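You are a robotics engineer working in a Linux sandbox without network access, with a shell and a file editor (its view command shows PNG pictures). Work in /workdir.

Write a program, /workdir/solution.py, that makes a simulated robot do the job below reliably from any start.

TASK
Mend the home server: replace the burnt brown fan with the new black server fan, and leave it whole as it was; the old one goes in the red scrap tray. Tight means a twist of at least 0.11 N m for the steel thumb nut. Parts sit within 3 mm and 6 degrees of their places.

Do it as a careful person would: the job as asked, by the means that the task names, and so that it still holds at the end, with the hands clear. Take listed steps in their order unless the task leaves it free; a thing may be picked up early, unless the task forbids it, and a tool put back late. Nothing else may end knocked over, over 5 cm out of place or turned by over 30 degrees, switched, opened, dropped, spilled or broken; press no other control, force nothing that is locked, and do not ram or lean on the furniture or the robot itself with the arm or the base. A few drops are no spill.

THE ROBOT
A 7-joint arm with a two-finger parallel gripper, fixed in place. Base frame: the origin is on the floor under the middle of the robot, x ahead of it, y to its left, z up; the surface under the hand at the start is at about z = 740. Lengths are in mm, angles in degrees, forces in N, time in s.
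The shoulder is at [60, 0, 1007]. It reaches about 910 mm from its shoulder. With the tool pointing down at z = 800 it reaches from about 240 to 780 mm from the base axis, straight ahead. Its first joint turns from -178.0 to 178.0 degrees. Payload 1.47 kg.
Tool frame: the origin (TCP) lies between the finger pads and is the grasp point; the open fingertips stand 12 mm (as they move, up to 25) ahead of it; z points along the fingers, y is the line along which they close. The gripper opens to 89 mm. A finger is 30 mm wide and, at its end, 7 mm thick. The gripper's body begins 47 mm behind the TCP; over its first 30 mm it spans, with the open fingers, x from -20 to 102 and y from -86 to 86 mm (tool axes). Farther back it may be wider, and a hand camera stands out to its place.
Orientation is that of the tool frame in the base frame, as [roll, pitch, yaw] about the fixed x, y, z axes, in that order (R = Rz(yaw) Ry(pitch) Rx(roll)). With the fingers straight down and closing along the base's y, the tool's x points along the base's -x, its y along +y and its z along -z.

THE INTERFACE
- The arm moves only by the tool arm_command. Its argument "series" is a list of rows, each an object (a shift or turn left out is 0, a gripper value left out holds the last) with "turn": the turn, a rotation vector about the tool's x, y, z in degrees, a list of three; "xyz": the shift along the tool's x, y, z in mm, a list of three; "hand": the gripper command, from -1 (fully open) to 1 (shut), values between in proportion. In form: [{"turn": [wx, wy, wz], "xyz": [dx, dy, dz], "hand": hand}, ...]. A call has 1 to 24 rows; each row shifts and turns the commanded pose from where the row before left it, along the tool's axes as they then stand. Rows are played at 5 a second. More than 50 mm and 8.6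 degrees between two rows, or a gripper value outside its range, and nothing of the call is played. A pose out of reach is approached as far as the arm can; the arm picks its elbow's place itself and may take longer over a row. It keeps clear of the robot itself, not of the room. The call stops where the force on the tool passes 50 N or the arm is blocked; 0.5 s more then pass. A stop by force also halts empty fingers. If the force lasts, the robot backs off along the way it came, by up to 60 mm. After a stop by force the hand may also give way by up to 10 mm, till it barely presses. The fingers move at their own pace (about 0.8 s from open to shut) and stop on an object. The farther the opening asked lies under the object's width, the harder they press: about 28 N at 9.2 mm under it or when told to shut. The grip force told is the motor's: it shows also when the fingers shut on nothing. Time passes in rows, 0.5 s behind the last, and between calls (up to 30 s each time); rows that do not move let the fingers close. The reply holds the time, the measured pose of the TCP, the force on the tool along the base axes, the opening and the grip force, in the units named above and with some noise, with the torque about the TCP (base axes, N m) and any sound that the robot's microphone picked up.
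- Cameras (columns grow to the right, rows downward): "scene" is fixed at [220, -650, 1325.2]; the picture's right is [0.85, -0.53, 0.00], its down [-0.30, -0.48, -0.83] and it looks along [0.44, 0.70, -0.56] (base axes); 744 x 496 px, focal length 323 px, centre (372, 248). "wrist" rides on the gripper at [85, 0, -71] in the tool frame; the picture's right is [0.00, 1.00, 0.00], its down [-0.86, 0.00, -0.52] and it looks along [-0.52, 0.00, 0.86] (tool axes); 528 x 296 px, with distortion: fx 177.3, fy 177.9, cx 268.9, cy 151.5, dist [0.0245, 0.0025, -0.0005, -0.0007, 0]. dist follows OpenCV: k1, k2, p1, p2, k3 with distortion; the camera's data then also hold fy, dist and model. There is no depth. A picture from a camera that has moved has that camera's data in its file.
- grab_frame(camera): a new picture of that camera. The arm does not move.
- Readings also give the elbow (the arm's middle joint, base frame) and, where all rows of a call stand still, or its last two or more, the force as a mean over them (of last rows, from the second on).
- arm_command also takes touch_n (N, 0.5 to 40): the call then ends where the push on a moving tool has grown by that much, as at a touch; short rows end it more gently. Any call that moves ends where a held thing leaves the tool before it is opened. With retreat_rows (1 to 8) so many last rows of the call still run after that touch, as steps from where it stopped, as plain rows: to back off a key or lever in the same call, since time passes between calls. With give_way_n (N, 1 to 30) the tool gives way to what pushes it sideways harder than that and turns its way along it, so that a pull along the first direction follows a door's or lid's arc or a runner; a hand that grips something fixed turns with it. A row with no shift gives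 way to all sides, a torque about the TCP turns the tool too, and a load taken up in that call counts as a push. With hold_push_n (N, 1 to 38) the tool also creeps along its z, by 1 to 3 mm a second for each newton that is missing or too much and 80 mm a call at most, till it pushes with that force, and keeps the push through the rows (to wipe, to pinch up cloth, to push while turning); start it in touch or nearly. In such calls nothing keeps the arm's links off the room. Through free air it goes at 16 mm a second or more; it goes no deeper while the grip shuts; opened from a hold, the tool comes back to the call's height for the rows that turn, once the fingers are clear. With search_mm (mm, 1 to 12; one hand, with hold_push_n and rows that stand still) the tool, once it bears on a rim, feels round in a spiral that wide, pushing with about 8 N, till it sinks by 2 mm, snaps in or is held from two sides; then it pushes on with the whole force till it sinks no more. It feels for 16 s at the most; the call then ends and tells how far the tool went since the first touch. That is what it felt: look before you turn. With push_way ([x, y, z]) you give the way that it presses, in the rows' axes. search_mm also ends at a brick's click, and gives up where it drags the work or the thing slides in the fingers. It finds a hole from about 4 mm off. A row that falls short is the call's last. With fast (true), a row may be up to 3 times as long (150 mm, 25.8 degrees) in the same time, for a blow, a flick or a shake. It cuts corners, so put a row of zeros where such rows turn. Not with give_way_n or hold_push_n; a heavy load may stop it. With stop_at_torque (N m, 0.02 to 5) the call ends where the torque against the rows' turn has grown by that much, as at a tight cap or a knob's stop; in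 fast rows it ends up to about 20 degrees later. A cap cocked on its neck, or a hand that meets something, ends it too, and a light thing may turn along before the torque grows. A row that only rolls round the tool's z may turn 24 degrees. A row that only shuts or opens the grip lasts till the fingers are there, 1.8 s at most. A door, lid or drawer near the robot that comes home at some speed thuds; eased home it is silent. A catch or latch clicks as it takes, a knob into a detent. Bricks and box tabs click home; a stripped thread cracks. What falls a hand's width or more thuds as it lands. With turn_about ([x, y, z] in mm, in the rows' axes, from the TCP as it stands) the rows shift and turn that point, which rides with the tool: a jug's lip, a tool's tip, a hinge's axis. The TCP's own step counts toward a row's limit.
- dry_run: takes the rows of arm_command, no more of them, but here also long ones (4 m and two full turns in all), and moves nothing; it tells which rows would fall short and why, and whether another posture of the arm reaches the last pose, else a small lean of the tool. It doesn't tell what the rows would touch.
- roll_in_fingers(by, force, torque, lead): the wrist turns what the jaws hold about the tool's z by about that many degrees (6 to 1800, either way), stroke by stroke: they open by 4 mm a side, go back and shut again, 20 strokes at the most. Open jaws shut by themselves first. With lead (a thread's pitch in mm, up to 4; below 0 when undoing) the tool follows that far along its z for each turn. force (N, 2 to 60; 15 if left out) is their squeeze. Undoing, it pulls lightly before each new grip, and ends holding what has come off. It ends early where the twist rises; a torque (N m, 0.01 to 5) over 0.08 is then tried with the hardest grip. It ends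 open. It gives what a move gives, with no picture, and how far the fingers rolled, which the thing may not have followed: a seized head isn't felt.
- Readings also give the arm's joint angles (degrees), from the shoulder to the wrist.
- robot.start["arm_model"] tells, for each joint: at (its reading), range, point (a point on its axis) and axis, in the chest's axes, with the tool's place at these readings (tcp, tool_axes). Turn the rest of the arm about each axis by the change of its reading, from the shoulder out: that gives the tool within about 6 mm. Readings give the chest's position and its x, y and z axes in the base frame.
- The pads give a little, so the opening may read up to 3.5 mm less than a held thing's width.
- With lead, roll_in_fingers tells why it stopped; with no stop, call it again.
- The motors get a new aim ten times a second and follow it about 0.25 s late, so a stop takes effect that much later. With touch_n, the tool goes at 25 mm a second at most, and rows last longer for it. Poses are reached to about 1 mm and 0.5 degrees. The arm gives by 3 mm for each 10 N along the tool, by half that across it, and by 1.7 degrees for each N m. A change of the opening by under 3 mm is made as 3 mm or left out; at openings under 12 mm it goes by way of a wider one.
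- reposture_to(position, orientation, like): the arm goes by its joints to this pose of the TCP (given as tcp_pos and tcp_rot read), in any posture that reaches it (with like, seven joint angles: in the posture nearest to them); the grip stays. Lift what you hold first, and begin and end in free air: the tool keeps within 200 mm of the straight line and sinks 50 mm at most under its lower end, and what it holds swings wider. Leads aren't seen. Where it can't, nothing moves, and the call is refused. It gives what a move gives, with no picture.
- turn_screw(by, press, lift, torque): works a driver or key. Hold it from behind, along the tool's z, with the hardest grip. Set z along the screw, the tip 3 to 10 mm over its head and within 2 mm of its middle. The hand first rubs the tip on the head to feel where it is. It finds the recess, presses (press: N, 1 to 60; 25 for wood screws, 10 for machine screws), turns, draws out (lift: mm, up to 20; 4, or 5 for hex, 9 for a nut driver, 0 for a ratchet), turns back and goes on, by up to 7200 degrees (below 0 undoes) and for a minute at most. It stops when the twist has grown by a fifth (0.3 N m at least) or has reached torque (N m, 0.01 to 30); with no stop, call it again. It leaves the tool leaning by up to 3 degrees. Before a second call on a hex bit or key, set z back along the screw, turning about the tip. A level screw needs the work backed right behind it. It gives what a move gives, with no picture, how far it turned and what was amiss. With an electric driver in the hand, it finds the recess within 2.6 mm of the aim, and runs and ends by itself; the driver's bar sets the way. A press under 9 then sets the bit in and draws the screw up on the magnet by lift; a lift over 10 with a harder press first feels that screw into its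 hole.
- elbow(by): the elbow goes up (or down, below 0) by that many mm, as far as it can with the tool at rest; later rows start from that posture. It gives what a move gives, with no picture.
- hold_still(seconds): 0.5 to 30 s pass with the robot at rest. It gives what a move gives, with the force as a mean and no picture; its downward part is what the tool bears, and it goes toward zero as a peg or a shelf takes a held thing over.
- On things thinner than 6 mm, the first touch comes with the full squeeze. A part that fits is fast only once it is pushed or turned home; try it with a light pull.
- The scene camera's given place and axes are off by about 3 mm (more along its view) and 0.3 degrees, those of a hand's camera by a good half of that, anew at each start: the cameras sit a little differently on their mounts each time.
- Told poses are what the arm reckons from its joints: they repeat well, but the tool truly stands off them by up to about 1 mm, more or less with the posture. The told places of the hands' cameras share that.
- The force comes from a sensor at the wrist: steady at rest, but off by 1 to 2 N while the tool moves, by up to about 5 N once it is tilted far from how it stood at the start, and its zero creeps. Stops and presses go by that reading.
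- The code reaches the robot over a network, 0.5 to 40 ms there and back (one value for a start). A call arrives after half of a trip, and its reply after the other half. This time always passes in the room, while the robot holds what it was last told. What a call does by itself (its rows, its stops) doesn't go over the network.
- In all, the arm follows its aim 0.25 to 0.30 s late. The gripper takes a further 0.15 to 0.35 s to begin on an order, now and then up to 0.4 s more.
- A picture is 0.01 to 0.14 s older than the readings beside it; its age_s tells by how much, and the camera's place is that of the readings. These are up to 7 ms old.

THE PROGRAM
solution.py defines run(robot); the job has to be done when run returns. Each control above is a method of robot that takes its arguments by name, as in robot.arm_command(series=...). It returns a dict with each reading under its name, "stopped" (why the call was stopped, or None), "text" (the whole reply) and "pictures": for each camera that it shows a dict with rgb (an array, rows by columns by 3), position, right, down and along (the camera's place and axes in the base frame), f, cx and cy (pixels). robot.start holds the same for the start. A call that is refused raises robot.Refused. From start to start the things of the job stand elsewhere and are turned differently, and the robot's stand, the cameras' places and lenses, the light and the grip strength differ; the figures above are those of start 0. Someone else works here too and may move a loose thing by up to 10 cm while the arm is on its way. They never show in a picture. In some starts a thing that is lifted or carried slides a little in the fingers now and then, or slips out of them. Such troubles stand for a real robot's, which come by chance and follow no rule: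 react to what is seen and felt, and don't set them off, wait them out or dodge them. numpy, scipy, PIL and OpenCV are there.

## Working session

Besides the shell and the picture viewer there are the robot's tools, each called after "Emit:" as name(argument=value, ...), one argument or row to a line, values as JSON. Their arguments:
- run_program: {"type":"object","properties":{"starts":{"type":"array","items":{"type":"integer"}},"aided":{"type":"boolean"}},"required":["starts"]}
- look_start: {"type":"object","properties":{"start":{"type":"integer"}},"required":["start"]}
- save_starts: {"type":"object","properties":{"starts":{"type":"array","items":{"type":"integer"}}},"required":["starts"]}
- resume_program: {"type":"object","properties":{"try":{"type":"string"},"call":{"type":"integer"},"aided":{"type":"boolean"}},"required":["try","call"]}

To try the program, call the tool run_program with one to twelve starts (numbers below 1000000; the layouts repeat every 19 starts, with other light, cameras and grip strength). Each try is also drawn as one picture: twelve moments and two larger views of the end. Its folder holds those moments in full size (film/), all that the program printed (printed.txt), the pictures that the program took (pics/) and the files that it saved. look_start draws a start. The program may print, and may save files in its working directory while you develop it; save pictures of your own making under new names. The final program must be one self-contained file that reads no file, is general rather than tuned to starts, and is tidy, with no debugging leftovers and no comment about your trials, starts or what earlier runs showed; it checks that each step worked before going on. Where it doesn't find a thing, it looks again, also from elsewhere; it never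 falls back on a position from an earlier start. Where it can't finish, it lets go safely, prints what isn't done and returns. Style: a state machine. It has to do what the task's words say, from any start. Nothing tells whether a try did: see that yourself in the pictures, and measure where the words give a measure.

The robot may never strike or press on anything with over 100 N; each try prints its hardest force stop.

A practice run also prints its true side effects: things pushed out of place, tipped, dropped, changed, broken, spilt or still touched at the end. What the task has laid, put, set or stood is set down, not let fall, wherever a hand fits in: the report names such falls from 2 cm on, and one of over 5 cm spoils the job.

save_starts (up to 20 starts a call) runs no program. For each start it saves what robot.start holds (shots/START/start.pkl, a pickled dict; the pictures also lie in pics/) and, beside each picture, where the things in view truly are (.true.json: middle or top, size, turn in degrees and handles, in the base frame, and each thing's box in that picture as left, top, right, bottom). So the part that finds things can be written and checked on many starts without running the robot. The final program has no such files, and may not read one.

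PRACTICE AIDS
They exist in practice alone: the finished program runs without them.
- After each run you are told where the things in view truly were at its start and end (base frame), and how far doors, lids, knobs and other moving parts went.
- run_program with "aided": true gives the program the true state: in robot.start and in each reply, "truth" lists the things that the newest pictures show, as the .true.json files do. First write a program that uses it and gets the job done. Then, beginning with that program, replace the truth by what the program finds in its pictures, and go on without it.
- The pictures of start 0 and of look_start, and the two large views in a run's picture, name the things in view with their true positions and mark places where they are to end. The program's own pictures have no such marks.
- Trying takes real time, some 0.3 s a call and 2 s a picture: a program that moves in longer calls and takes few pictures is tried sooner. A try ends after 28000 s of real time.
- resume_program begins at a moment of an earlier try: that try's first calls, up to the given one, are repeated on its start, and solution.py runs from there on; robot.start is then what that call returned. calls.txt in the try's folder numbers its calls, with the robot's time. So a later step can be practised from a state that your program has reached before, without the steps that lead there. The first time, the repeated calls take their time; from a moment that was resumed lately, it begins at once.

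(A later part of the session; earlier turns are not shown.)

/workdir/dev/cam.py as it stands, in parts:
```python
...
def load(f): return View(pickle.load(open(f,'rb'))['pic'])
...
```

```bash
cd /workdir; sed -n 421,900p dev/src/f_job.py
```

```text
    def fetch(self):
        """Takes a part from the table, looking again till it lies where the hand is."""
        part = self.part
        if part.place == 'lost':
            part.frame, part.place = self.seek(part), 'table'
        for _ in range(6):
            pose, ready = self.grasp_for(part)
            close = distance(self.arm.position, pose.point) < 15
            view = self.look(pose.at_height(pose.z + 45 if close else self.z(TRAVEL)), 60 if part.kind is FAN else 44)
            found = self.spot(part, view, part.frame, 20) or self.spot(part, view, part.frame, 110) or self.seek(part)
            if part.kind is BAR:
                found = Frame(found.origin, part.frame.yaw + wrap(found.yaw - part.frame.yaw, 180))
            steady = distance(found.origin, part.frame.origin) < 3 and abs(wrap(found.yaw - part.frame.yaw)) < 4
            part.frame = found
            if close and (steady or part.kind is NUT and distance(found.origin, pose.point) < 3):
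                break
        else:
            raise Failed('the %s does not hold still' % part.name)
        pose, ready = self.grasp_for(part)
        part.flipped = abs(wrap(pose.facing - part.frame.yaw)) > 135
        if ready:
            self.lower_round(pose, part.kind)
            self.take(part)
            self.arm.move(pose.at_height(self.z(TRAVEL)), step=20)
        else:
            self.bring_nearer(part, pose)
        return self.choose

    def bring_nearer(self, part, pose):
        """Moves a part that cannot be taken upright to where it can."""
        across = part.kind is FAN and abs(wrap(pose.facing - part.frame.yaw, 180)) > 45
        width = FAN_SIZE[0] if across else part.kind.width
        grasp = Kind(width, width + 16, part.kind.hold, part.kind.mark, 0)
        ahead = FINGER_TIP - 6
        drop = max(part.kind.hold - ahead, 16 * abs(np.sin(np.radians(pose.lean))) + 8)
        pads = at(pose.point, self.z(drop))
        tcp = pads - ahead * pose.axes[:, 2]
        self.lower_round(Pose(tcp[:2], tcp[2], pose.facing, pose.lean), grasp)
        if not self.arm.grip(width):
            raise Failed('the fingers did not close on the %s' % part.name)
        self.arm.held_width, part.place, part.offset = width, 'hand', float(ahead * np.sin(np.radians(pose.lean)))
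        turn = part.frame.yaw - pose.facing
        goal = self.parking(part)
        self.set_down(part, goal.at_height(tcp[2]))
        self.arm.set_fingers(grasp.opening)
        part.place, part.frame = 'table', Frame(goal.point, goal.facing).moved(part.offset, 0, turn)
        self.arm.move(goal.at_height(self.z(TRAVEL)))

    # ------------------------------------------------------------ taking the server apart

    def at_stroke_start(self, nut, rise, way):
        """Puts the open fingers round a nut on its stud, turned for a stroke (`way` 1 tightens, -1 undoes)."""
        self.travel(self.station(nut.slot), 60)
        view = self.locate(nut.slot)
        point = self.server.point(nut.slot)
        if find_nut(view, point, self.z(NUT_TOP + rise), 7) is None:
            raise Failed('the %s is not on its stud' % nut.name)
        self.lower_round(Pose(point, self.z(NUT.seat + NUT.hold + rise), self.arm.bearing(point) + way * STROKE / 2), NUT)

    def wind_back(self, way):
        self.arm.set_fingers(30)
        pose = self.arm.pose
        self.arm.roll(self.arm.twist(pose.point, pose.facing) - way * STROKE / 2)

    def undo_nut(self):
        """Turns a nut off, stroke by stroke, till a light pull shows that it is free."""
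        nut = self.part
        self.at_stroke_start(nut, 0, -1)
        for stroke in range(20):
            if not self.arm.grip(NUT_WIDTH):
                raise Failed('the fingers did not close on the %s' % nut.name)
            nut.tight = False
            self.arm.roll(-STROKE, -STROKE_LEAD * (stroke * STROKE_LEAD < LOOSE_NUT_RISE))
            if stroke >= 9 and self.comes_free():
                self.arm.held_width, nut.place, nut.flipped = NUT_WIDTH, 'hand', False
                self.arm.move(self.arm.pose.at_height(self.z(TRAVEL)), step=15)
                return self.park
            self.wind_back(-1)
        raise Failed('the %s does not come off' % nut.name)

    def comes_free(self):
        pose, rest = self.arm.pose, self.arm.weight()
        self.arm.move(pose.at_height(pose.z + 1.5))
        if self.arm.weight() - rest < 1.5 and not self.arm.feel(pose.z + 14, 4):
            return True
        self.arm.move(pose)
        return False

    def lift_bar(self):
        self.travel(self.station(0), 60)
        self.locate(0)
        pose = self.station(0, BAR.seat + BAR.hold)
        self.bar.flipped = True
        self.lower_round(pose, BAR)
        self.take(self.bar)
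        self.pull_out(pose.z + 20)
        return self.park

    def pull_out(self, z):
        if self.arm.feel(z, 10, step=3):
            self.arm.set_fingers(self.part.kind.opening)
            self.part.place = 'server'
            raise Failed('the %s sticks' % self.part.name)
        self.arm.move(self.arm.pose.at_height(self.z(TRAVEL)), step=15)

    def pull_fan(self):
        """Tells the burnt fan by its colour and the airflow by the other fans' arrows, then pulls the fan."""
        fan, top = self.old_fan, self.z(FAN_SEAT + FAN_HEIGHT)
        self.travel(self.station(0), 60)
        view = self.locate(0)
        tops = [Plan(view, self.server.moved(u), top, (16, 11), 1.0).rgb for u in FAN_SLOTS]
        warmth = [float(np.mean(rgb[..., 0] - rgb[..., 2])) for rgb in tops]
        if max(warmth) - np.median(warmth) < 8:
            raise Failed('no fan looks burnt')
        fan.slot = self.new_fan.slot = FAN_SLOTS[int(np.argmax(warmth))]
        arrows = [find_fan(view, self.server.moved(u), top, 6) for u in FAN_SLOTS if u != fan.slot]
        arrows = [frame for frame in arrows if frame]
        if not arrows:
            raise Failed('the arrows on the sound fans are not to be seen')
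        self.air = 180.0 * (abs(wrap(arrows[0].yaw - self.server.yaw)) > 90)
        pose = self.station(fan.slot, FAN.seat + FAN.hold)
        fan.flipped = self.air == 0
        self.lower_round(pose, FAN)
        self.take(fan)
        self.pull_out(pose.z + 20)
        return self.scrap_fan

    def seek_tray(self):
        for _ in range(2):
            for point in self.table.patches(lambda plan: redness(plan.rgb), 90):
                for view in self.table.views:
                    tray = find_tray(view, Frame(point), self.z(TRAY_RIM - 8), 60)
                    if tray:
                        return tray
            self.map_table()
        raise Failed('the tray is not to be seen')

    def tray_pose(self):
        """The most upright pose that stands the held fan well inside the tray."""
        heights = [self.z(TRAY_FLOOR + FAN.hold), self.z(TRAVEL)]
        here, best = self.arm.pose, None
        for inward in (0, 14):
            point = self.tray.origin - inward * towards(self.arm.bearing(self.tray.origin))
            for turn in (0, 90, 180, 270):
                pose = self.arm.leaning(point, heights, self.tray.yaw + turn)
                twist = self.arm.twist(point, self.tray.yaw + turn)
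                if pose and abs(twist) < 140:
                    cost = (10 * abs(pose.lean) + inward + 0.1 * abs(twist - self.arm.twist(here.point, here.facing))
                            + 5 * max(20 - self.table.headroom(point, pose.facing), 0))
                    if best is None or cost < best[0]:
                        best = (cost, pose)
        if best is None:
            raise Hopeless('The tray is out of reach.')
        return best[1]

    def scrap_fan(self):
        """Stands the burnt fan in the tray."""
        self.tray = self.tray or self.seek_tray()
        for _ in range(5):
            view = self.look(self.tray_pose().at_height(self.z(TRAVEL)))
            found = find_tray(view, self.tray, self.z(TRAY_RIM - 4), 120)
            if found is None:
                self.map_table()
                self.tray = self.seek_tray()
                continue
            steady = distance(found.origin, self.tray.origin) < 12 and abs(wrap(found.yaw - self.tray.yaw, 180)) < 10
            self.tray = found
            if steady:
                break
        else:
            raise Failed('the tray does not hold still')
        pose = self.tray_pose()
        self.set_down(self.old_fan, pose)
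        if self.arm.position[2] > pose.z + 13:
            raise Failed('the burnt fan met the rim of the tray')
        self.let_go(self.old_fan, 'tray')
        return self.choose

    # ------------------------------------------------------------ putting it together

    def insert(self, part, turn, rim, rest, force):
        """Lowers the held part into its place; `rim` and `rest` are its underside's heights at first contact and home."""
        view = self.locate(0 if part.kind is FAN else part.slot, turn)
        offset, hold = self.offset_in_hand(part, view), part.kind.hold
        if offset is not None and (part.kind is BAR or offset < part.offset):
            part.offset = offset
        elif offset is not None:
            camera = (view.position - self.arm.position) @ self.arm.axes
            hold += (offset - part.offset) * (hold - part.kind.mark - camera[2]) / (camera[0] - offset)
        facing = self.server.yaw + turn
        pose = Pose(self.server.point(part.slot) - part.offset * towards(facing), self.z(rim + hold + 12), facing)
        self.arm.move(pose.at_height(self.z(TRAVEL)), pose, step=15)
        touched = self.arm.feel(self.z(rest + part.kind.hold - 4), force)
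        if touched and self.arm.position[2] > self.z(rest + hold + 3):
            self.arm.feel_in(8)
        if not touched or self.arm.position[2] > self.z(rim + hold - 4):
            part.misfits += 1
            raise Failed('the %s did not go in' % part.name)

    def fit_fan(self):
        fan = self.new_fan
        turn = round(self.air + 180 * fan.flipped) % 360
        self.insert(fan, turn, FAN.seat + 14, FAN.seat, 5)
        self.arm.feel(self.arm.aim[2] - 6, 12)
        self.let_go(fan, 'server')
        view = self.locate(0, turn)
        seen = find_fan(view, self.server.moved(fan.slot, 0, self.air), self.z(FAN.seat + FAN.mark), 8, 10)
        if seen is None or distance(seen.origin, self.server.point(fan.slot)) > 2.5:
            raise Hopeless('The new fan does not sit in its socket.')
        return self.choose

    def fit_bar(self):
        self.insert(self.bar, 180 * self.bar.flipped, NUT_TOP, BAR.seat, 5)
        self.let_go(self.bar, 'server')
        if abs(self.touch_top(0, BAR.seat + HANDLE_TOP) - self.z(BAR.seat + HANDLE_TOP)) > 2:
            raise Hopeless('The bar does not sit on its studs.')
        return self.choose

    def fit_nut(self):
        self.insert(self.part, 180, NUT_TOP, NUT.seat + LOOSE_NUT_RISE, 4)
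        self.let_go(self.part, 'server')
        return self.tighten_nut

    def tighten_nut(self):
        """Runs a nut down with a light grip, tightens it with a hard one, and feels that it is home."""
        nut = self.part
        self.at_stroke_start(nut, LOOSE_NUT_RISE, 1)
        for stroke in range(20):
            if not self.arm.grip(NUT_WIDTH, light=True):
                raise Failed('the fingers did not close on the %s' % nut.name)
            if self.arm.roll(STROKE, STROKE_LEAD * (stroke * STROKE_LEAD < LOOSE_NUT_RISE), stop_at_torque=SEATED_TORQUE):
                break
            self.wind_back(1)
        else:
            raise Failed('the %s does not take its thread' % nut.name)
        self.wind_back(0)
        self.arm.grip(NUT_WIDTH)
        self.arm.roll(70, per_row=3, stop_at_torque=TIGHT_TORQUE)
        tight = 'torque' in str(self.arm.reading['stopped']) or self.arm.reading['wrist_torque'][2] > 0.16
        self.arm.set_fingers(NUT.opening)
        if not tight or abs(self.touch_top(nut.slot, NUT_TOP) - self.z(NUT_TOP)) > 1.5:
            raise Failed('the %s is not home yet' % nut.name)
        nut.tight = True
        return self.choose

    # ------------------------------------------------------------ the end

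    def inspect(self):
        self.travel(self.station(0), FULL_OPENING)
        view = self.locate(0)
        self.travel(self.high_station())
        print('Done: the new fan is in, the bar is clamped, and the burnt fan is in the tray.')

    def give_up(self):
        """Stands down whatever is held, takes the hand clear and tells what is left."""
        wanted = {part: 'tray' if part is self.old_fan else 'server' for part in self.parts}
        print('Not done: ' + '; '.join('the %s is not in the %s' % (part.name, place) if part.place != place
                                       else 'the %s is not tight' % part.name
                                       for part, place in wanted.items() if part.place != place or not part.tight))
        try:
            if self.arm.held_width:
                self.park()
        except Hopeless:
            pass
        self.arm.move(self.arm.pose.at_height(max(self.arm.pose.z, self.z(LOOK))))


def run(robot):
    Job(robot).run()
```

```bash
cd /workdir; cat dev/shim.py; cat dev/ana.py; cat dev/t_common.py; ls runs
```

```text
# ======== development logging (not part of the final program) ========
import pickle as _pk, traceback as _tb, time as _time
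_SKIP = ('time_s', 'tcp_pos', 'tcp_rot', 'force', 'wrist_torque', 'grip_width', 'finger_force', 'joint angles', 'elbow',
         'chest position', 'chest axes', 'mean force', 'truth', "joints allow a turn about the tool's z of")
class _Log:
    def __init__(s, r):
        s._r = r; s.start = r.start; s.Refused = r.Refused; s.n = 0; s.f = open('log.txt', 'w'); s.truth = {}; s.t = 0
    def w(s, *a):
        print(*a, file=s.f, flush=True)
    def __getattr__(s, name):
        def call(**kw):
            s.n += 1
            l = getattr(s._r, name)(**kw)
            if name == 'grab_frame':
                out = []
                for t in l.get('truth') or []:
                    if 'centre' in t and 'leaf' not in t['name']:
                        v = (tuple(t['centre']), t['yaw'], t['tilt'])
                        if v not in s.truth.setdefault(t['name'], [])[-(3 if 'black' in t['name'] else 2 if 'nut' in t['name'] else 1):]:
                            s.truth[t['name']].append(v); out.append('%s %s y%s t%s' % (t['name'], [int(x) for x in v[0]], v[1], v[2]))
                s.w(s.n, 'PIC', ' ; '.join(out))
            else:
                s.t = l['time_s']
                extra = [x for x in l['text'].split('\n') if x.split(':')[0] not in _SKIP]
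                s.w(s.n, name[:4], len(kw.get('series', ())), {k: v for k, v in kw.items() if k not in ('series', 'position', 'like', 'orientation')} or '',
                    't', l['time_s'], l['tcp_pos'], l['tcp_rot'], 'F', l['force'], 'T', l['wrist_torque'][2], 'w', l['grip_width'], l['finger_force'],
                    'J', l['joint angles'][2::4], 'e', (np.array(l['tcp_pos']) - s.job.arm.aim).round(1).tolist(), ' / '.join(extra)[:260])
            return l
        return call
def _fmt(x):
    if isinstance(x, Frame): return 'F(%.1f,%.1f,%.2f)' % (*x.origin, x.yaw)
    if isinstance(x, Pose): return 'P(%.1f,%.1f,%.1f,f%.1f,l%.0f)' % (*x.point, x.z, x.facing, x.lean)
    if isinstance(x, np.ndarray): return str(x.round(2).tolist())
    if isinstance(x, (tuple, list)): return '(' + ','.join(map(_fmt, x)) + ')'
    if isinstance(x, float): return '%.2f' % x
    if isinstance(x, Part): return x.name
    return getattr(x, '__name__', None) or (str(x) if isinstance(x, (int, str, bool, type(None))) else type(x).__name__)
def run(robot):
    r = _Log(robot); g = globals()
    def traced(f, name):
        def t(*a, **k):
            try:
                v = f(*a, **k)
            except Exception as e:
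                r.w('  !', name, type(e).__name__, e); raise
            r.w('  >', name, '=', _fmt(v)); return v
        t.__name__ = name
        return t
    def state(f, name):
        def t(self):
            r.w('== %s %s call %d t %s' % (name, self.part and self.part.name, r.n, r.t))
            if name not in ('choose',):
                d = {k: v for k, v in self.__dict__.items() if k in ('mount', 'table_z', 'server', 'tray', 'air')}
                r.w('   ', {k: _fmt(v) for k, v in d.items() if k != 'mount' or name == 'undo_nut'})
            return f(self)
        t.__name__ = name
        return t
    for n in ('find_nut', 'find_fan', 'find_bar', 'find_tray', 'find_clamped_bars', 'calibrate'): g[n] = traced(g[n], n)
    Likeness.best = traced(Likeness.best, 'like')
    for n in ('offset_in_hand', 'parking', 'grasp_for', 'tray_pose', 'touch_top', 'comes_free', 'seek'):
        if hasattr(Job, n): setattr(Job, n, traced(getattr(Job, n), n))
    for n in ('find_server', 'calibrate', 'recover', 'park', 'fetch', 'undo_nut', 'lift_bar', 'pull_fan', 'scrap_fan', 'fit_fan', 'fit_bar', 'fit_nut', 'tighten_nut', 'inspect', 'give_up'):
        setattr(Job, n, state(getattr(Job, n), n))
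    _print = print
    def p(*a, **k):
        if 'file' in k: return _print(*a, **k)
        _print('[%d]' % r.n, *a); r.w('PRINT', *a)
    g['print'] = p
    r.job = Job(r)
    try:
        r.job.run()
    except Exception:
        _print(_tb.format_exc()[-900:]); r.w(_tb.format_exc())
    _print('calls', r.n, 't', r.t)
import re,sys,glob,numpy as np
for d in sys.argv[1:]:
    L=open(d+'/log.txt').read().split('\n'); st=''; tcp=None; srv=None; out=[]; held=False
    for l in L:
        if l.startswith('=='): st=' '.join(l.split()[1:-4]); continue
        m=re.match(r'(\d+) (\w+) .* t [\d.]+ \[(.*?)\] \[(.*?)\] .* w ([\d.]+) ([\d.]+)',l)
        if m:
            tcp=np.array(eval(m[3])); held=float(m[6])>5
            if "'touch_n': 3" in l and not st.startswith(('calib','tighten')): out.append(f'{st}: down at {tcp[2]}')
            if 'stopped' in l and 'touch_n' not in l and 'stop_at' not in l and 'hold_push' not in l: out.append('STOP '+l[:6]+l[l.index('stopped'):])
        m=re.search(r'like = \(F\((.*?)\)',l)
        if m: srv=np.array(eval(m[1]))
        m=re.search(r'find_fan = F\((.*?)\)',l)
        if m and st.startswith(('pull_fan','fit_fan')) and not held:
            f=np.array(eval(m[1])); a=np.radians(srv[2]); e=f[:2]-srv[:2]; out.append('arrow u%.1f v%.1f'%(e@[np.cos(a),np.sin(a)],e@[-np.sin(a),np.cos(a)]))
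        if ' PIC ' in l and held:
            for nm,c,y,t in re.findall(r'(\w+) \[(.*?)\] y([-\d.]+) t([\d.]+)',l):
                c=np.array(eval(c))
                if np.hypot(*(c-tcp)[:2])<25 and abs(c[2]-tcp[2])<45: out.append(f'{nm}@{st.split()[0]} {(c-tcp).round().astype(int).tolist()}'+(f' tilt{t}' if float(t) else ''))
    print(d,'; '.join(out)); print()
import glob,pickle,json,sys,os,numpy as np,cv2
import types
sol=types.ModuleType('sol'); sys.modules['sol']=sol
exec(''.join(open(f).read() for f in sorted(glob.glob('/workdir/dev/src/*.py'))),sol.__dict__)
from sol import *
def rm(r): return Rotation.from_euler('xyz',r,degrees=True).as_matrix()
def L(path,mount=np.zeros(6)):
    d=pickle.load(open('/workdir/runs/'+path+'.pkl','rb')); V=View(d['pic'],mount); V.hide_fingers(np.array(d['tcp_pos']),rm(d['tcp_rot']),d['w']); V.d=d; return V
def truth(V,name): return [t for t in V.d['truth'] if name in t['name'] and 'centre' in t]
def show(ims,n,f='/tmp/v/a.png',sc=1):
    ims=[np.clip(i if i.ndim==3 else np.dstack([i]*3),0,255).astype(np.uint8) for i in ims]
    h=max(i.shape[0] for i in ims);w=max(i.shape[1] for i in ims)
    S=np.zeros((h*((len(ims)+n-1)//n),w*n,3),np.uint8)
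    for k,i in enumerate(ims): S[k//n*h:k//n*h+i.shape[0],k%n*w:k%n*w+i.shape[1]]=i
    cv2.imwrite(f,cv2.resize(S[:,:,::-1],None,fx=sc,fy=sc,interpolation=cv2.INTER_AREA if sc<1 else cv2.INTER_CUBIC))
STS=(2,4,5,6,8,13,15,17)
np.set_printoptions(precision=2,suppress=True,linewidth=200)
002_start1
003_start9
004_start9
005_start9
006_start9
007_start13
007_start15
007_start17
007_start2
007_start4
007_start5
007_start6
007_start8
008_start1
008_start12
008_start3
008_start5
008_start6
008_start8
009_start3
010_start19
010_start21
010_start23
010_start26
010_start29
010_start30
010_start32
010_start33
010_start34
010_start35
010_start36
010_start37
```

```bash
cd /workdir; for s in 21 34 32; do echo == $s; cat runs/010_start$s/printed.txt | tail -8; done; echo; grep -n -E '^(19[5-9]|20[0-9]|21[0-5])\b' runs/010_start21/log.txt | cut -c1-330 | head -40
```

```text
== 21
[205] fetch: the new fan slipped
[396] Done: the new fan is in, the bar is clamped, and the burnt fan is in the tray.
calls 396 t 667.4
== 34
[213] fetch: the new fan slipped
[406] Done: the new fan is in, the bar is clamped, and the burnt fan is in the tray.
calls 406 t 686.4
== 32
[203] fit_fan: the new fan slipped
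[252] fit_fan: a pose is out of reach
[259] fit_fan: the new fan did not go in
[271] The new fan does not sit in its socket.
[271] Not done: the left nut is not in the server; the right nut is not in the server; the bar is not in the server
calls 272 t 465.8

260:195 arm_ 7  t 326.7 [563.8, 63.8, 1084.0] [179.9, -19.8, 7.3] F [-0.3, -0.3, -0.3] T 0.0 w 88.8 0.1 J [2.6, -0.4] e [0.1, -0.5, -0.5] 
261:196 PIC 
265:197 arm_ 10  t 330.4 [726.4, 199.7, 859.7] [-179.9, -0.1, 0.7] F [0.2, -0.1, 0.1] T -0.01 w 60.0 0.1 J [5.4, 17.9] e [0.1, 0.4, 0.2] 
266:198 PIC 
269:199 arm_ 2  t 332.0 [724.9, 199.5, 828.5] [180.0, 0.0, 0.6] F [0.3, -0.3, -0.1] T -0.02 w 60.0 0.1 J [5.3, 18.0] e [-0.2, 0.4, -1.0] 
270:200 PIC 
273:201 arm_ 2  t 334.1 [725.1, 199.7, 806.0] [-179.9, -0.1, 0.7] F [0.0, -0.5, -0.2] T -0.01 w 43.9 0.1 J [5.2, 18.1] e [0.1, 0.4, -0.5] 
274:202 arm_ 6 {'touch_n': 6} t 335.9 [725.2, 199.5, 784.5] [-179.9, -0.1, 0.6] F [0.2, -0.3, -0.1] T -0.01 w 43.9 0.1 J [5.1, 18.1] e [0.2, 0.2, 0.0] 
275:203 arm_ 1  t 337.6 [725.1, 199.5, 784.5] [180.0, -0.1, 0.6] F [0.4, -0.1, 0.1] T -0.01 w 28.1 28.1 J [5.1, 18.1] e [0.1, 0.2, 0.0] 
276:204 PIC black server fan [726, 199, 760] y-179.0 t0
279:205 arm_ 5  t 339.4 [724.7, 199.5, 859.3] [-179.9, -0.1, 0.7] F [-0.2, -0.2, 0.1] T -0.01 w 0.0 22.5 J [5.2, 17.8] e [-0.3, 0.2, -0.2] stopped in row 5: the held thing left the tool; the commanded pose is now the measured one
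283:206 arm_ 1  t 340.6 [724.7, 199.5, 859.3] [-179.9, -0.1, 0.7] F [0.0, -0.2, 0.2] T -0.02 w 14.0 0.1 J [5.2, 17.8] e [0.0, 0.0, 0.0] 
284:207 arm_ 2  t 341.6 [724.7, 199.6, 859.3] [-179.9, -0.1, 0.7] F [0.0, 0.0, 0.1] T -0.01 w 14.0 0.0 J [5.2, 17.8] e [0.0, 0.1, -0.2] 
287:208 arm_ 4  t 343.2 [724.7, 199.0, 939.0] [179.8, -5.1, 16.7] F [0.0, -0.3, -0.4] T -0.01 w 88.8 0.0 J [8.0, 2.7] e [0.0, -0.5, -0.5] 
288:209 PIC black server fan [492, 298, 765] y-43.0 t0 ; black server fan [726, 199, 760] y175.0 t0 ; black server fan [568, 227, 765] y-43.0 t0
292:210 arm_ 6  t 345.5 [725.8, 199.2, 829.4] [179.9, -0.1, -3.2] F [0.3, -0.5, -0.2] T -0.02 w 59.6 0.0 J [4.2, 21.4] e [0.1, -0.4, -0.1] 
293:211 PIC 
296:212 arm_ 2  t 347.1 [725.8, 198.5, 806.5] [179.9, -0.1, -3.1] F [0.0, -0.2, 0.0] T -0.01 w 43.7 0.1 J [4.1, 21.4] e [0.1, -0.7, 0.0] 
297:213 arm_ 6 {'touch_n': 6} t 348.9 [726.2, 198.9, 784.9] [179.9, -0.2, -3.1] F [0.1, -0.2, -0.1] T -0.01 w 43.7 0.1 J [4.0, 21.5] e [0.5, -0.3, 0.4] 
298:214 arm_ 1  t 350.0 [726.1, 198.8, 784.8] [-180.0, -0.2, -3.1] F [0.0, -0.5, 0.0] T -0.02 w 28.1 27.6 J [4.0, 21.5] e [0.4, -0.4, 0.3] 
299:215 PIC black server fan [726, 198, 760] y177.0 t0
```

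```bash
cd /workdir; cat runs/010_start23/printed.txt; show(){ awk -v a=$2 -v b=$3 '{ if ($1 ~ /^[0-9]+$/) n=$1; if (n>=a && n<=b) print }' runs/$1/log.txt | cut -c1-300; }; show 010_start23 308 340; echo; echo ===32;  show 010_start32 186 215; echo ==34; show 010_start34 210 217
```

```text
[319] fetch: the right nut slipped
[332] fetch: a pose is out of reach
[335] fetch: the arm was stopped on its way: stopped in row 2: the force on the tool passed its limit at 82 N (the readings are from after the stop); the commanded pose is now the measured one
[337] recover: a pose is out of reach
[339] recover: a pose is out of reach
[341] recover: a pose is out of reach
[343] recover: a pose is out of reach
[345] recover: a pose is out of reach
[347] recover: a pose is out of reach
[347] Not done: the right nut is not in the server
calls 349 t 573.3
308 arm_ 2  t 520.9 [427.6, 386.1, 839.6] [179.9, 0.2, 19.6] F [0.3, -0.2, -0.2] T -0.03 w 0.0 23.1 J [9.8, 30.0] e [0.4, -0.2, -0.2] 
309 arm_ 17 {'touch_n': 3} t 523.8 [427.1, 386.2, 825.0] [179.9, 0.2, 19.6] F [0.5, -0.2, 0.2] T -0.03 w 0.0 22.5 J [9.6, 30.4] e [-0.1, -0.1, 9.2] stopped in row 12: the force on the tool changed by as much as was asked; the commanded pose now lies on the row's line, as far along as the tool got
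310 arm_ 3  t 524.9 [427.0, 386.5, 860.3] [-180.0, 0.2, 19.6] F [0.2, -0.1, -0.3] T -0.02 w 0.0 22.7 J [10.1, 29.8] e [-0.2, 0.2, -0.0] 
  > touch_top = 800.50
== fetch right nut call 310 t 524.9
    {'table_z': '740.30', 'server': 'F(510.1,351.4,-22.80)', 'tray': 'F(355.0,555.9,-44.84)', 'air': '0.00'}
  > grasp_for = (P(675.3,255.6,767.3,f122.6,l-0),bool)
311 arm_ 14  t 528.4 [675.3, 254.8, 859.7] [-179.9, 0.0, 122.5] F [0.4, -0.3, 0.0] T -0.03 w 44.4 0.0 J [20.1, -92.2] e [0.0, -0.8, -0.6] 
312 PIC black server fan [462, 371, 765] y-23.0 t0 ; black server fan [510, 352, 765] y-23.0 t0 ; blue fan bar [509, 351, 793] y-23.0 t0 ; steel thumb nut [427, 386, 794] y-47.0 t0 ; steel thumb nut [675, 256, 746] y35.0 t0
  > find_nut = [674.76, 257.23]
  > grasp_for = (P(674.8,257.2,767.3,f122.7,l-0),bool)
313 arm_ 3  t 529.6 [674.2, 256.4, 811.7] [-179.9, 0.0, 122.5] F [0.4, -0.4, -0.1] T -0.02 w 44.4 0.1 J [19.4, -91.4] e [-0.5, -0.8, -0.6] 
314 PIC 
  > find_nut = [674.89, 256.85]
  > grasp_for = (P(674.9,256.8,767.3,f122.7,l-0),bool)
315 arm_ 2  t 530.6 [674.6, 256.5, 788.3] [-179.8, 0.0, 122.5] F [0.3, -0.4, -0.2] T -0.02 w 36.4 0.2 J [19.0, -91.1] e [-0.3, -0.3, -1.0] 
316 arm_ 6 {'touch_n': 6} t 532.4 [675.0, 256.6, 767.1] [-179.9, 0.0, 122.5] F [0.3, -0.3, -0.1] T -0.02 w 36.4 0.1 J [18.6, -90.9] e [0.1, -0.2, -0.2] 
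317 arm_ 1  t 533.7 [675.0, 256.6, 767.1] [-179.9, 0.0, 122.5] F [0.2, -0.3, 0.0] T -0.02 w 20.0 28.3 J [18.6, -90.9] e [0.1, -0.2, -0.2] 
318 PIC steel thumb nut [675, 256, 747] y35.0 t0
  > find_nut = [674.96, 256.43]
  > offset_in_hand = -0.13
319 arm_ 6  t 535.4 [674.7, 256.4, 859.6] [-179.9, 0.0, 122.5] F [0.3, -0.3, -0.2] T -0.03 w 0.0 20.0 J [20.2, -92.0] e [-0.2, -0.4, -0.7] stopped in row 6: the held thing left the tool; the commanded pose is now the measured one
PRINT fetch: the right nut slipped
== recover right nut call 319 t 535.4
    {'table_z': '740.30', 'server': 'F(510.1,351.4,-22.80)', 'tray': 'F(355.0,555.9,-44.84)', 'air': '0.00'}
320 arm_ 1  t 536.8 [674.6, 256.5, 859.5] [-179.9, 0.0, 122.5] F [0.3, -0.2, -0.2] T -0.03 w 14.0 0.0 J [20.2, -92.0] e [-0.1, 0.1, -0.1] 
321 arm_ 2  t 537.7 [674.7, 256.8, 860.9] [-179.9, 0.0, 122.5] F [0.3, -0.3, -0.2] T -0.03 w 14.0 0.1 J [20.2, -92.0] e [-0.0, 0.4, 0.6] 
== fetch right nut call 321 t 537.7
    {'table_z': '740.30', 'server': 'F(510.1,351.4,-22.80)', 'tray': 'F(355.0,555.9,-44.84)', 'air': '0.00'}
322 arm_ 4  t 539.6 [674.2, 256.2, 940.4] [180.0, -0.3, 122.5] F [0.2, -0.3, -0.2] T -0.03 w 88.8 0.1 J [21.0, -93.3] e [-0.5, -0.2, 0.1] 
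323 PIC steel thumb nut [427, 386, 794] y-47.0 t0 ; steel thumb nut [654, 229, 749] y142.0 t90
  > find_nut = None
  > find_nut = [606.61, 293.17]
324 arm_ 2  t 540.6 [674.3, 256.2, 940.4] [180.0, -0.3, 122.5] F [0.2, -0.3, -0.2] T -0.03 w 88.8 0.0 J [21.0, -93.3] e [-0.4, -0.2, 0.1] 
325 arm_ 17  t 544.5 [579.5, 149.4, 1086.1] [-179.9, -20.2, 15.9] F [0.5, -0.4, -0.2] T -0.01 w 88.8 0.0 J [12.8, -0.8] e [-0.6, 0.4, 0.9] 
326 PIC 
327 arm_ 7  t 546.6 [486.3, 333.3, 1085.3] [179.8, -20.0, 38.2] F [0.4, -0.3, -0.1] T -0.01 w 88.8 0.1 J [23.6, -1.5] e [-0.2, 0.4, -0.0] 
328 PIC 
329 arm_ 7  t 548.5 [330.3, 469.3, 1085.1] [-180.0, -19.8, 60.0] F [0.3, -0.2, -0.1] T -0.01 w 88.8 0.1 J [34.4, -2.1] e [-0.3, 0.8, -0.2] 
330 PIC 
  > find_nut = None
  > find_nut = None
  > find_nut = None
  > find_nut = [740.25, 457.02]
  > seek = F(740.2,457.0,0.00)
  > grasp_for = (P(740.2,457.0,767.3,f33.9,l30),bool)
331 arm_ 15  t 553.1 [740.0, 456.6, 866.7] [-179.9, -30.4, 33.9] F [-5.6, -4.1, 6.7] T -0.06 w 41.6 1.5 J [13.8, 7.0] e [-0.2, -0.4, 6.4] 
332 arm_ 2  t 554.0 [741.4, 456.4, 866.0] [179.8, -31.0, 33.8] F [-9.3, -7.8, 12.2] T -0.1 w 42.8 4.2 J [13.4, 7.4] e [1.1, -0.6, 5.7] 
PRINT fetch: a pose is out of reach
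== recover right nut call 332 t 554.0
    {'table_z': '740.30', 'server': 'F(510.1,351.4,-22.80)', 'tray': 'F(355.0,555.9,-44.84)', 'air': '0.00'}
333 arm_ 2  t 555.0 [741.5, 456.3, 865.9] [179.9, -31.0, 33.8] F [-8.6, -7.3, 12.0] T -0.08 w 42.8 4.0 J [13.5, 7.3] e [0.1, -0.1, -0.1] 
== fetch right nut call 333 t 555.0
    {'table_z': '740.30', 'server': 'F(510.1,351.4,-22.80)', 'tray': 'F(355.0,555.9,-44.84)', 'air': '0.00'}
  > grasp_for = (P(740.2,457.0,767.3,f33.9,l30),bool)
334 arm_ 3  t 556.8 [750.7, 444.7, 825.5] [-178.6, -32.4, 33.7] F [-10.2, -27.2, 23.9] T 0.78 w 63.6 10.3 J [14.4, 5.1] e [10.4, -12.3, 13.2] 
335 arm_ 2  t 557.8 [748.3, 447.6, 824.9] [-177.7, -32.3, 33.8] F [-5.7, -3.6, 4.4] T 0.12 w 64.0 10.1 J [15.3, 4.1] e [8.0, -9.4, 12.5] stops so far: 1, the hardest at 82 N / stopped in row 2: the force on the tool passed its limit at 82 N (the readings are from after the stop); the commanded pose 
PRINT fetch: the arm was stopped on its way: stopped in row 2: the force on the tool passed its limit at 82 N (the readings are from after the stop); the commanded pose is now the measured one
== recover right nut call 335 t 557.8
    {'table_z': '740.30', 'server': 'F(510.1,351.4,-22.80)', 'tray': 'F(355.0,555.9,-44.84)', 'air': '0.00'}
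336 arm_ 4  t 559.8 [751.4, 444.9, 862.1] [178.3, -31.8, 34.4] F [-5.5, -6.1, 2.1] T -0.11 w 41.2 0.0 J [12.2, 6.8] e [3.1, -2.7, 1.8] stops so far: 1, the hardest at 82 N
337 arm_ 2  t 561.5 [752.1, 446.4, 861.1] [179.7, -32.3, 35.6] F [-1.1, -2.7, 1.4] T -0.01 w 45.2 0.0 J [14.3, 3.9] e [3.8, -1.2, 0.8] stops so far: 1, the hardest at 82 N
PRINT recover: a pose is out of reach
== recover right nut call 337 t 561.5
    {'table_z': '740.30', 'server': 'F(510.1,351.4,-22.80)', 'tray': 'F(355.0,555.9,-44.84)', 'air': '0.00'}
338 arm_ 2  t 562.4 [752.1, 446.4, 861.1] [179.7, -32.4, 35.6] F [-1.2, -2.6, 1.4] T -0.01 w 45.2 0.0 J [14.3, 3.8] e [3.8, -1.2, 0.8] stops so far: 1, the hardest at 82 N
339 arm_ 2  t 563.4 [752.1, 446.4, 861.1] [179.7, -32.4, 35.6] F [-1.1, -2.6, 1.3] T -0.01 w 45.2 0.0 J [14.3, 3.8] e [3.8, -1.2, 0.8] stops so far: 1, the hardest at 82 N
PRINT recover: a pose is out of reach
== recover right nut call 339 t 563.4
    {'table_z': '740.30', 'server': 'F(510.1,351.4,-22.80)', 'tray': 'F(355.0,555.9,-44.84)', 'air': '0.00'}
340 arm_ 2  t 564.3 [752.1, 446.4, 861.0] [179.7, -32.4, 35.6] F [-1.1, -2.6, 1.4] T -0.01 w 45.2 0.1 J [14.3, 3.8] e [3.8, -1.2, 0.7] stops so far: 1, the hardest at 82 N

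===32
186 arm_ 4  t 312.5 [403.3, 416.9, 859.7] [180.0, 0.1, 127.6] F [0.2, -0.2, -0.1] T 0.0 w 44.0 0.1 J [-5.7, -78.7] e [0.5, -0.4, -0.2] 
== fetch new fan call 186 t 312.5
    {'table_z': '739.90', 'server': 'F(559.9,138.6,-41.07)', 'tray': 'F(402.8,417.3,-52.31)', 'air': '0.00'}
187 arm_ 2  t 314.3 [403.3, 417.0, 859.6] [180.0, 0.1, 127.6] F [0.2, -0.1, 0.3] T 0.0 w 88.8 0.1 J [-5.7, -78.7] e [0.5, -0.3, -0.3] 
188 arm_ 15  t 317.8 [447.0, 297.2, 1085.1] [-179.8, -20.2, 37.3] F [0.1, 0.7, -0.2] T -0.02 w 88.8 0.0 J [-7.6, 2.0] e [-0.7, -0.3, 0.2] 
189 PIC burnt brown fan [403, 417, 764] y-52.0 t0
190 arm_ 7  t 319.8 [531.6, 130.4, 1084.7] [179.7, -19.9, 15.7] F [0.1, 0.2, -0.2] T 0.0 w 88.8 0.1 J [-19.3, 4.9] e [0.6, -0.2, -0.2] 
191 PIC 
192 arm_ 7  t 321.8 [545.5, -55.4, 1084.7] [179.9, -20.0, -6.4] F [-0.3, 0.3, -0.2] T -0.02 w 88.8 0.2 J [-30.2, 8.1] e [-0.0, -0.1, -0.2] 
193 PIC 
  > find_fan = F(681.2,-6.2,84.84)
  > seek = F(681.2,-6.2,84.84)
  > grasp_for = (P(681.2,-6.2,784.9,f84.8,l0),bool)
194 arm_ 15  t 326.3 [681.7, -5.5, 859.7] [180.0, 0.0, 84.9] F [-0.1, -0.1, 0.2] T 0.01 w 60.1 0.0 J [-27.0, -96.2] e [0.5, 0.7, -0.2] 
195 PIC 
  > find_fan = F(680.9,-7.3,84.84)
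  > grasp_for = (P(680.9,-7.3,784.9,f84.8,l0),bool)
196 arm_ 2  t 327.8 [680.8, -7.7, 829.8] [180.0, 0.0, 84.8] F [0.4, 0.3, -0.3] T 0.0 w 60.1 0.0 J [-25.8, -96.9] e [-0.0, -0.3, -0.1] 
197 PIC 
  > find_fan = F(680.7,-7.2,84.84)
  > grasp_for = (P(680.7,-7.2,784.9,f84.8,l0),bool)
198 arm_ 2  t 329.8 [680.4, -7.2, 807.1] [180.0, 0.0, 84.8] F [0.2, -0.1, 0.2] T 0.0 w 44.0 0.0 J [-24.9, -97.3] e [-0.3, -0.1, 0.2] 
199 arm_ 6 {'touch_n': 6} t 331.6 [680.8, -7.5, 785.4] [180.0, 0.0, 84.8] F [0.4, -0.2, -0.1] T 0.01 w 44.0 0.1 J [-23.9, -97.6] e [0.1, -0.4, 0.5] 
200 arm_ 1  t 332.9 [680.7, -7.4, 785.2] [180.0, 0.0, 84.8] F [0.4, 0.0, 0.1] T 0.0 w 28.0 27.6 J [-23.8, -97.6] e [0.0, -0.3, 0.3] 
201 PIC black server fan [681, -8, 760] y85.0 t0 ; black server fan [599, 104, 765] y-41.0 t0
  > find_fan = F(679.8,-7.0,84.87)
  > offset_in_hand = 0.29
202 arm_ 5  t 334.6 [680.7, -7.4, 859.9] [180.0, 0.0, 84.8] F [0.2, -0.2, -0.6] T 0.0 w 28.0 28.3 J [-26.9, -96.3] e [0.0, -0.2, -0.0] 
== fit_fan new fan call 202 t 334.6
    {'table_z': '739.90', 'server': 'F(559.9,138.6,-41.07)', 'tray': 'F(402.8,417.3,-52.31)', 'air': '0.00'}
203 arm_ 17  t 337.7 [583.8, 110.0, 860.0] [179.9, -0.1, -16.7] F [0.1, -0.3, -0.3] T 0.0 w 0.0 15.5 J [-48.5, 11.3] e [23.9, -28.6, 0.1] stopped in row 13: the held thing left the tool; the commanded pose is now the measured one
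PRINT fit_fan: the new fan slipped
== recover new fan call 203 t 337.7
    {'table_z': '739.90', 'server': 'F(559.9,138.6,-41.07)', 'tray': 'F(402.8,417.3,-52.31)', 'air': '0.00'}
204 arm_ 1  t 338.8 [583.7, 110.0, 860.0] [179.9, -0.1, -16.7] F [0.1, -0.2, -0.2] T 0.01 w 14.0 0.2 J [-48.5, 11.3] e [-0.1, 0.0, 0.0] 
205 arm_ 2  t 339.8 [583.7, 110.0, 860.0] [179.9, -0.1, -16.7] F [0.3, -0.4, 0.1] T 0.01 w 14.0 0.0 J [-48.5, 11.3] e [-0.1, 0.0, 0.0] 
206 elbo 0 {'by': 100} t 341.2 [583.8, 109.8, 860.2] [179.9, -0.1, -16.7] F [0.2, -0.2, -0.1] T 0.0 w 14.0 0.0 J [-11.9, 25.1] e [0.0, -0.2, 0.2] out of reach, approached as far as the arm can: row 1
== fetch new fan call 206 t 341.2
    {'table_z': '739.90', 'server': 'F(559.9,138.6,-41.07)', 'tray': 'F(402.8,417.3,-52.31)', 'air': '0.00'}
207 arm_ 4  t 342.6 [583.6, 109.5, 939.7] [179.9, 0.1, -38.3] F [-0.2, 0.0, -0.2] T 0.0 w 88.3 0.2 J [-15.1, 47.1] e [-0.2, -0.5, -0.2] 
208 PIC black server fan [521, 172, 765] y-41.0 t0 ; black server fan [608, 57, 773] y-131.0 t77 ; black server fan [600, 105, 765] y-41.0 t0
  > find_fan = F(599.6,106.6,-40.94)
  > find_fan = F(519.2,175.5,-40.94)
209 arm_ 2  t 346.6 [583.7, 109.5, 939.6] [179.9, 0.1, -38.2] F [0.1, 0.0, 0.1] T 0.0 w 88.3 0.1 J [-15.1, 47.1] e [-0.1, -0.5, -0.3] 
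210 arm_ 8  t 348.7 [545.4, -55.8, 1084.7] [-179.8, -19.9, -6.4] F [0.1, 0.3, -0.4] T -0.02 w 88.3 0.1 J [-23.0, 5.4] e [-0.2, -0.5, -0.2] 
211 PIC 
212 arm_ 7  t 350.7 [530.8, 130.9, 1085.3] [179.7, -20.0, 15.6] F [0.3, 0.5, -0.6] T -0.02 w 88.3 0.1 J [-11.5, 3.1] e [-0.1, 0.3, 0.4] 
213 PIC 
214 arm_ 7  t 352.7 [447.0, 297.3, 1084.6] [-180.0, -20.2, 37.6] F [0.4, 0.1, -0.3] T 0.01 w 88.3 0.0 J [-0.5, 0.0] e [-0.8, -0.3, -0.3] 
215 PIC 
  > find_fan = None
  > find_fan = None
  > find_fan = None
  > find_fan = None
  > find_fan = None
  > find_fan = None
  > find_fan = F(415.8,401.5,126.71)
  > seek = F(415.8,401.5,126.71)
  > grasp_for = (P(415.8,401.5,784.9,f126.7,l0),bool)
==34
210 arm_ 6 {'touch_n': 6} t 346.2 [734.7, 95.2, 784.8] [-179.8, -0.1, 35.1] F [-0.3, -0.2, -0.3] T 0.0 w 43.9 0.0 J [-11.7, -32.4] e [0.8, 0.3, -0.4] 
211 arm_ 1  t 348.1 [734.7, 95.1, 785.0] [-179.8, -0.1, 35.1] F [-0.4, -0.1, -0.3] T 0.01 w 28.1 27.9 J [-11.7, -32.4] e [0.8, 0.2, -0.2] 
212 PIC black server fan [573, 376, 765] y-61.0 t0 ; black server fan [733, 96, 760] y35.0 t0 ; black server fan [623, 285, 765] y-61.0 t0
  > find_fan = F(733.0,95.5,35.24)
  > offset_in_hand = -1.14
213 arm_ 5  t 349.8 [734.1, 95.5, 860.3] [-179.8, -0.1, 35.1] F [-0.2, 0.0, -0.5] T 0.0 w 0.0 15.5 J [-11.9, -31.6] e [0.3, 0.5, 0.1] stopped in row 5: the held thing left the tool; the commanded pose is now the measured one
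PRINT fetch: the new fan slipped
== recover new fan call 213 t 349.8
    {'table_z': '740.20', 'server': 'F(599.3,330.1,-61.48)', 'tray': 'F(417.5,547.9,-44.84)', 'air': '0.00'}
214 arm_ 1  t 350.9 [734.1, 95.5, 860.3] [-179.8, -0.1, 35.1] F [-0.1, -0.1, -0.5] T 0.0 w 14.0 0.0 J [-11.9, -31.6] e [0.0, 0.0, 0.0] 
215 arm_ 2  t 351.9 [734.1, 95.5, 860.3] [-179.8, -0.1, 35.1] F [-0.2, 0.0, -0.5] T 0.0 w 14.0 0.0 J [-11.9, -31.6] e [0.0, 0.0, 0.0] 
== fetch new fan call 215 t 351.9
    {'table_z': '740.20', 'server': 'F(599.3,330.1,-61.48)', 'tray': 'F(417.5,547.9,-44.84)', 'air': '0.00'}
216 arm_ 4  t 353.8 [733.8, 95.0, 940.6] [179.8, 0.0, 58.3] F [-0.2, 0.0, -0.3] T 0.0 w 88.8 0.1 J [-7.8, -52.6] e [-0.3, -0.5, 0.4] 
217 PIC black server fan [745, 123, 760] y27.0 t0
  > find_fan = None
  > find_fan = F(746.2,123.5,26.29)
  > seek = F(746.2,123.5,26.29)
  > grasp_for = (P(746.2,123.5,785.2,f26.3,l0),bool)
```

View /workdir/runs/010_start23/film.png

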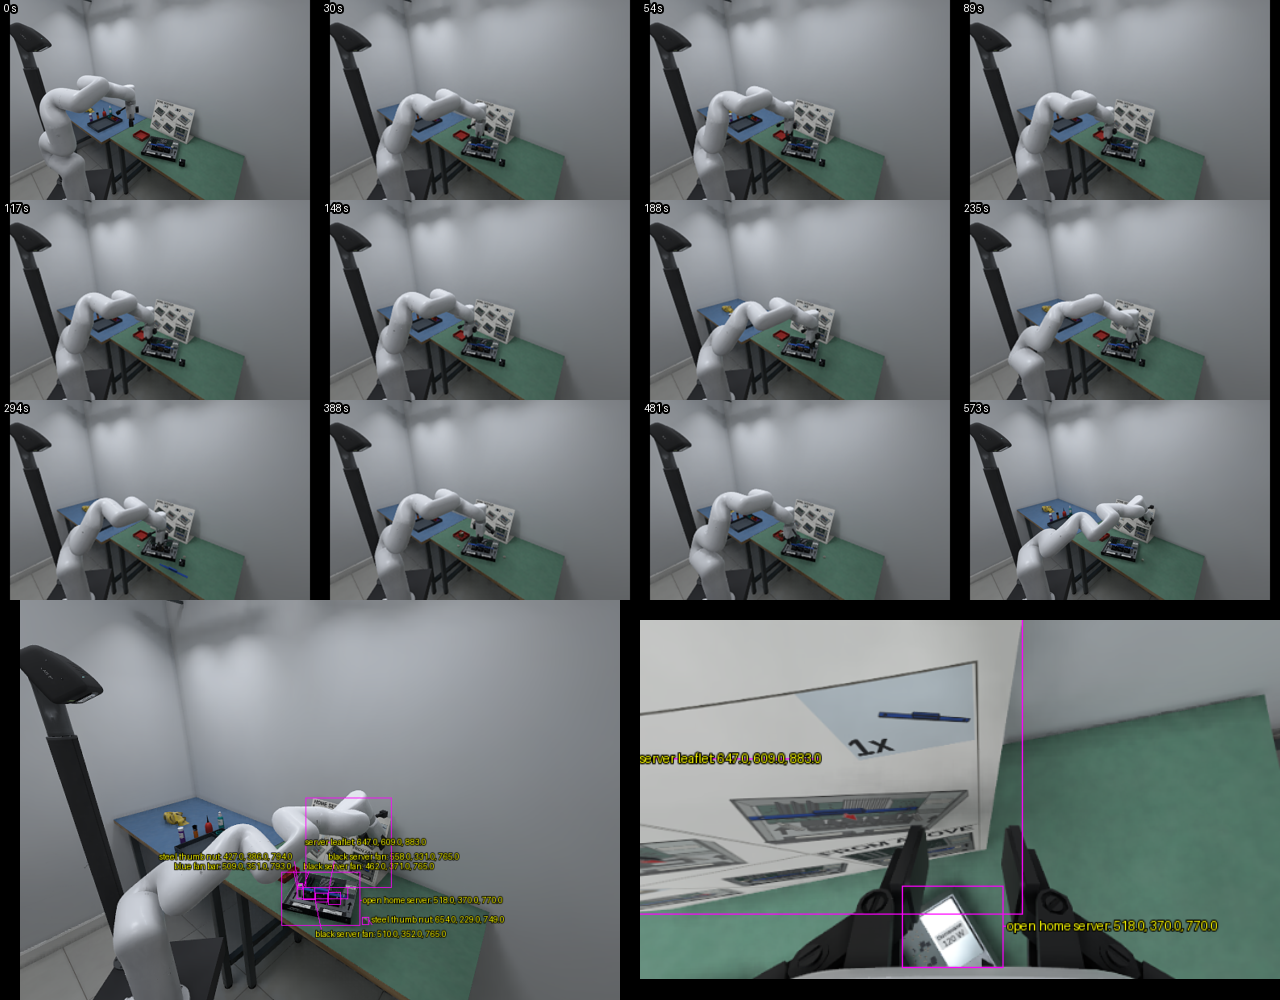

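```bash
cd /workdir; ls runs/010_start32 runs/010_start32/pics | head -90 | tr '\n' ' '; echo; cat dev/sheet.py; sed -n 200,215p runs/010_start32/calls.txt; ls runs/010_start23/pics | tail -24 | tr '\n' ' '
```

```text
runs/010_start32: calls.txt film film.png log.txt pics printed.txt solution.py  runs/010_start32/pics: 000_scene.json 000_scene.png 000_wrist.json 000_wrist.png 005_wrist.json 005_wrist.png 007_wrist.json 007_wrist.png 009_wrist.json 009_wrist.png 012_wrist.json 012_wrist.png 014_wrist.json 014_wrist.png 016_wrist.json 016_wrist.png 019_wrist.json 019_wrist.png 021_wrist.json 021_wrist.png 023_wrist.json 023_wrist.png 033_wrist.json 033_wrist.png 035_wrist.json 035_wrist.png 037_wrist.json 037_wrist.png 041_wrist.json 041_wrist.png 110_wrist.json 110_wrist.png 119_wrist.json 119_wrist.png 183_wrist.json 183_wrist.png 191_wrist.json 191_wrist.png 195_wrist.json 195_wrist.png 200_wrist.json 200_wrist.png 207_wrist.json 207_wrist.png 212_wrist.json 212_wrist.png 216_wrist.json 216_wrist.png 224_wrist.json 224_wrist.png 226_wrist.json 226_wrist.png 228_wrist.json 228_wrist.png 230_wrist.json 230_wrist.png 232_wrist.json 232_wrist.png 236_wrist.json 236_wrist.png 244_wrist.json 244_wrist.png 247_wrist.json 247_wrist.png 249_wrist.json 249_wrist.png 252_wrist.json 252_wrist.png 254_wrist.json 254_wrist.png 256_wrist.json 256_wrist.png 260_wrist.json 260_wrist.png 262_wrist.json 262_wrist.png 264_wrist.json 264_wrist.png 266_wrist.json 266_wrist.png 
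import sys,cv2,numpy as np
out=sys.argv[1]; sc=float(sys.argv[2]); n=int(sys.argv[3]); fs=sys.argv[4:]
ims=[]
for f in fs:
    im=cv2.imread(f); im=cv2.resize(im,None,fx=sc,fy=sc,interpolation=cv2.INTER_CUBIC)
    cv2.putText(im,'/'.join(f.split('/')[-2:]),(3,14),0,0.5,(0,255,255),1); ims.append(im)
h=max(i.shape[0] for i in ims);w=max(i.shape[1] for i in ims)
S=np.zeros((h*((len(ims)+n-1)//n),w*n,3),np.uint8)
for k,i in enumerate(ims): S[k//n*h:k//n*h+i.shape[0],k%n*w:k%n*w+i.shape[1]]=i
cv2.imwrite(out,S)
200 332.9 s arm_command
201 333.0 s grab_frame
202 334.6 s arm_command
203 337.7 s arm_command
204 338.8 s arm_command
205 339.8 s arm_command
206 341.2 s elbow
207 342.6 s arm_command
208 342.6 s grab_frame
209 346.6 s arm_command
210 348.7 s arm_command
211 348.7 s grab_frame
212 350.7 s arm_command
213 350.7 s grab_frame
214 352.7 s arm_command
215 352.7 s grab_frame
275_wrist.json 275_wrist.png 277_wrist.json 277_wrist.png 281_wrist.json 281_wrist.png 285_wrist.json 285_wrist.png 292_wrist.json 292_wrist.png 355_wrist.json 355_wrist.png 357_wrist.json 357_wrist.png 362_wrist.json 362_wrist.png 367_wrist.json 367_wrist.png 370_wrist.json 370_wrist.png 372_wrist.json 372_wrist.png 374_wrist.json 374_wrist.png 
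```

```bash
cd /workdir; mkdir -p /tmp/v; P=runs/010_start32/pics; python dev/sheet.py /tmp/v/a.png 1.5 2 $P/236_wrist.png $P/244_wrist.png $P/247_wrist.png $P/224_wrist.png runs/010_start23/pics/367_wrist.png runs/010_start23/pics/370_wrist.png; python - <<'E'
import json
for n in (224,236,244,247,249): print(n, json.load(open(f'/workdir/runs/010_start32/pics/{n}_wrist.json'))['position'])
E
```

```text
224 [490.1, 330.6, 1181.2]
236 [687.8, 76.8, 856.9]
244 [650.5, 57.8, 1011.5]
247 [599.9, -61.6, 1180.9]
249 [583.2, 146.6, 1181.4]
```

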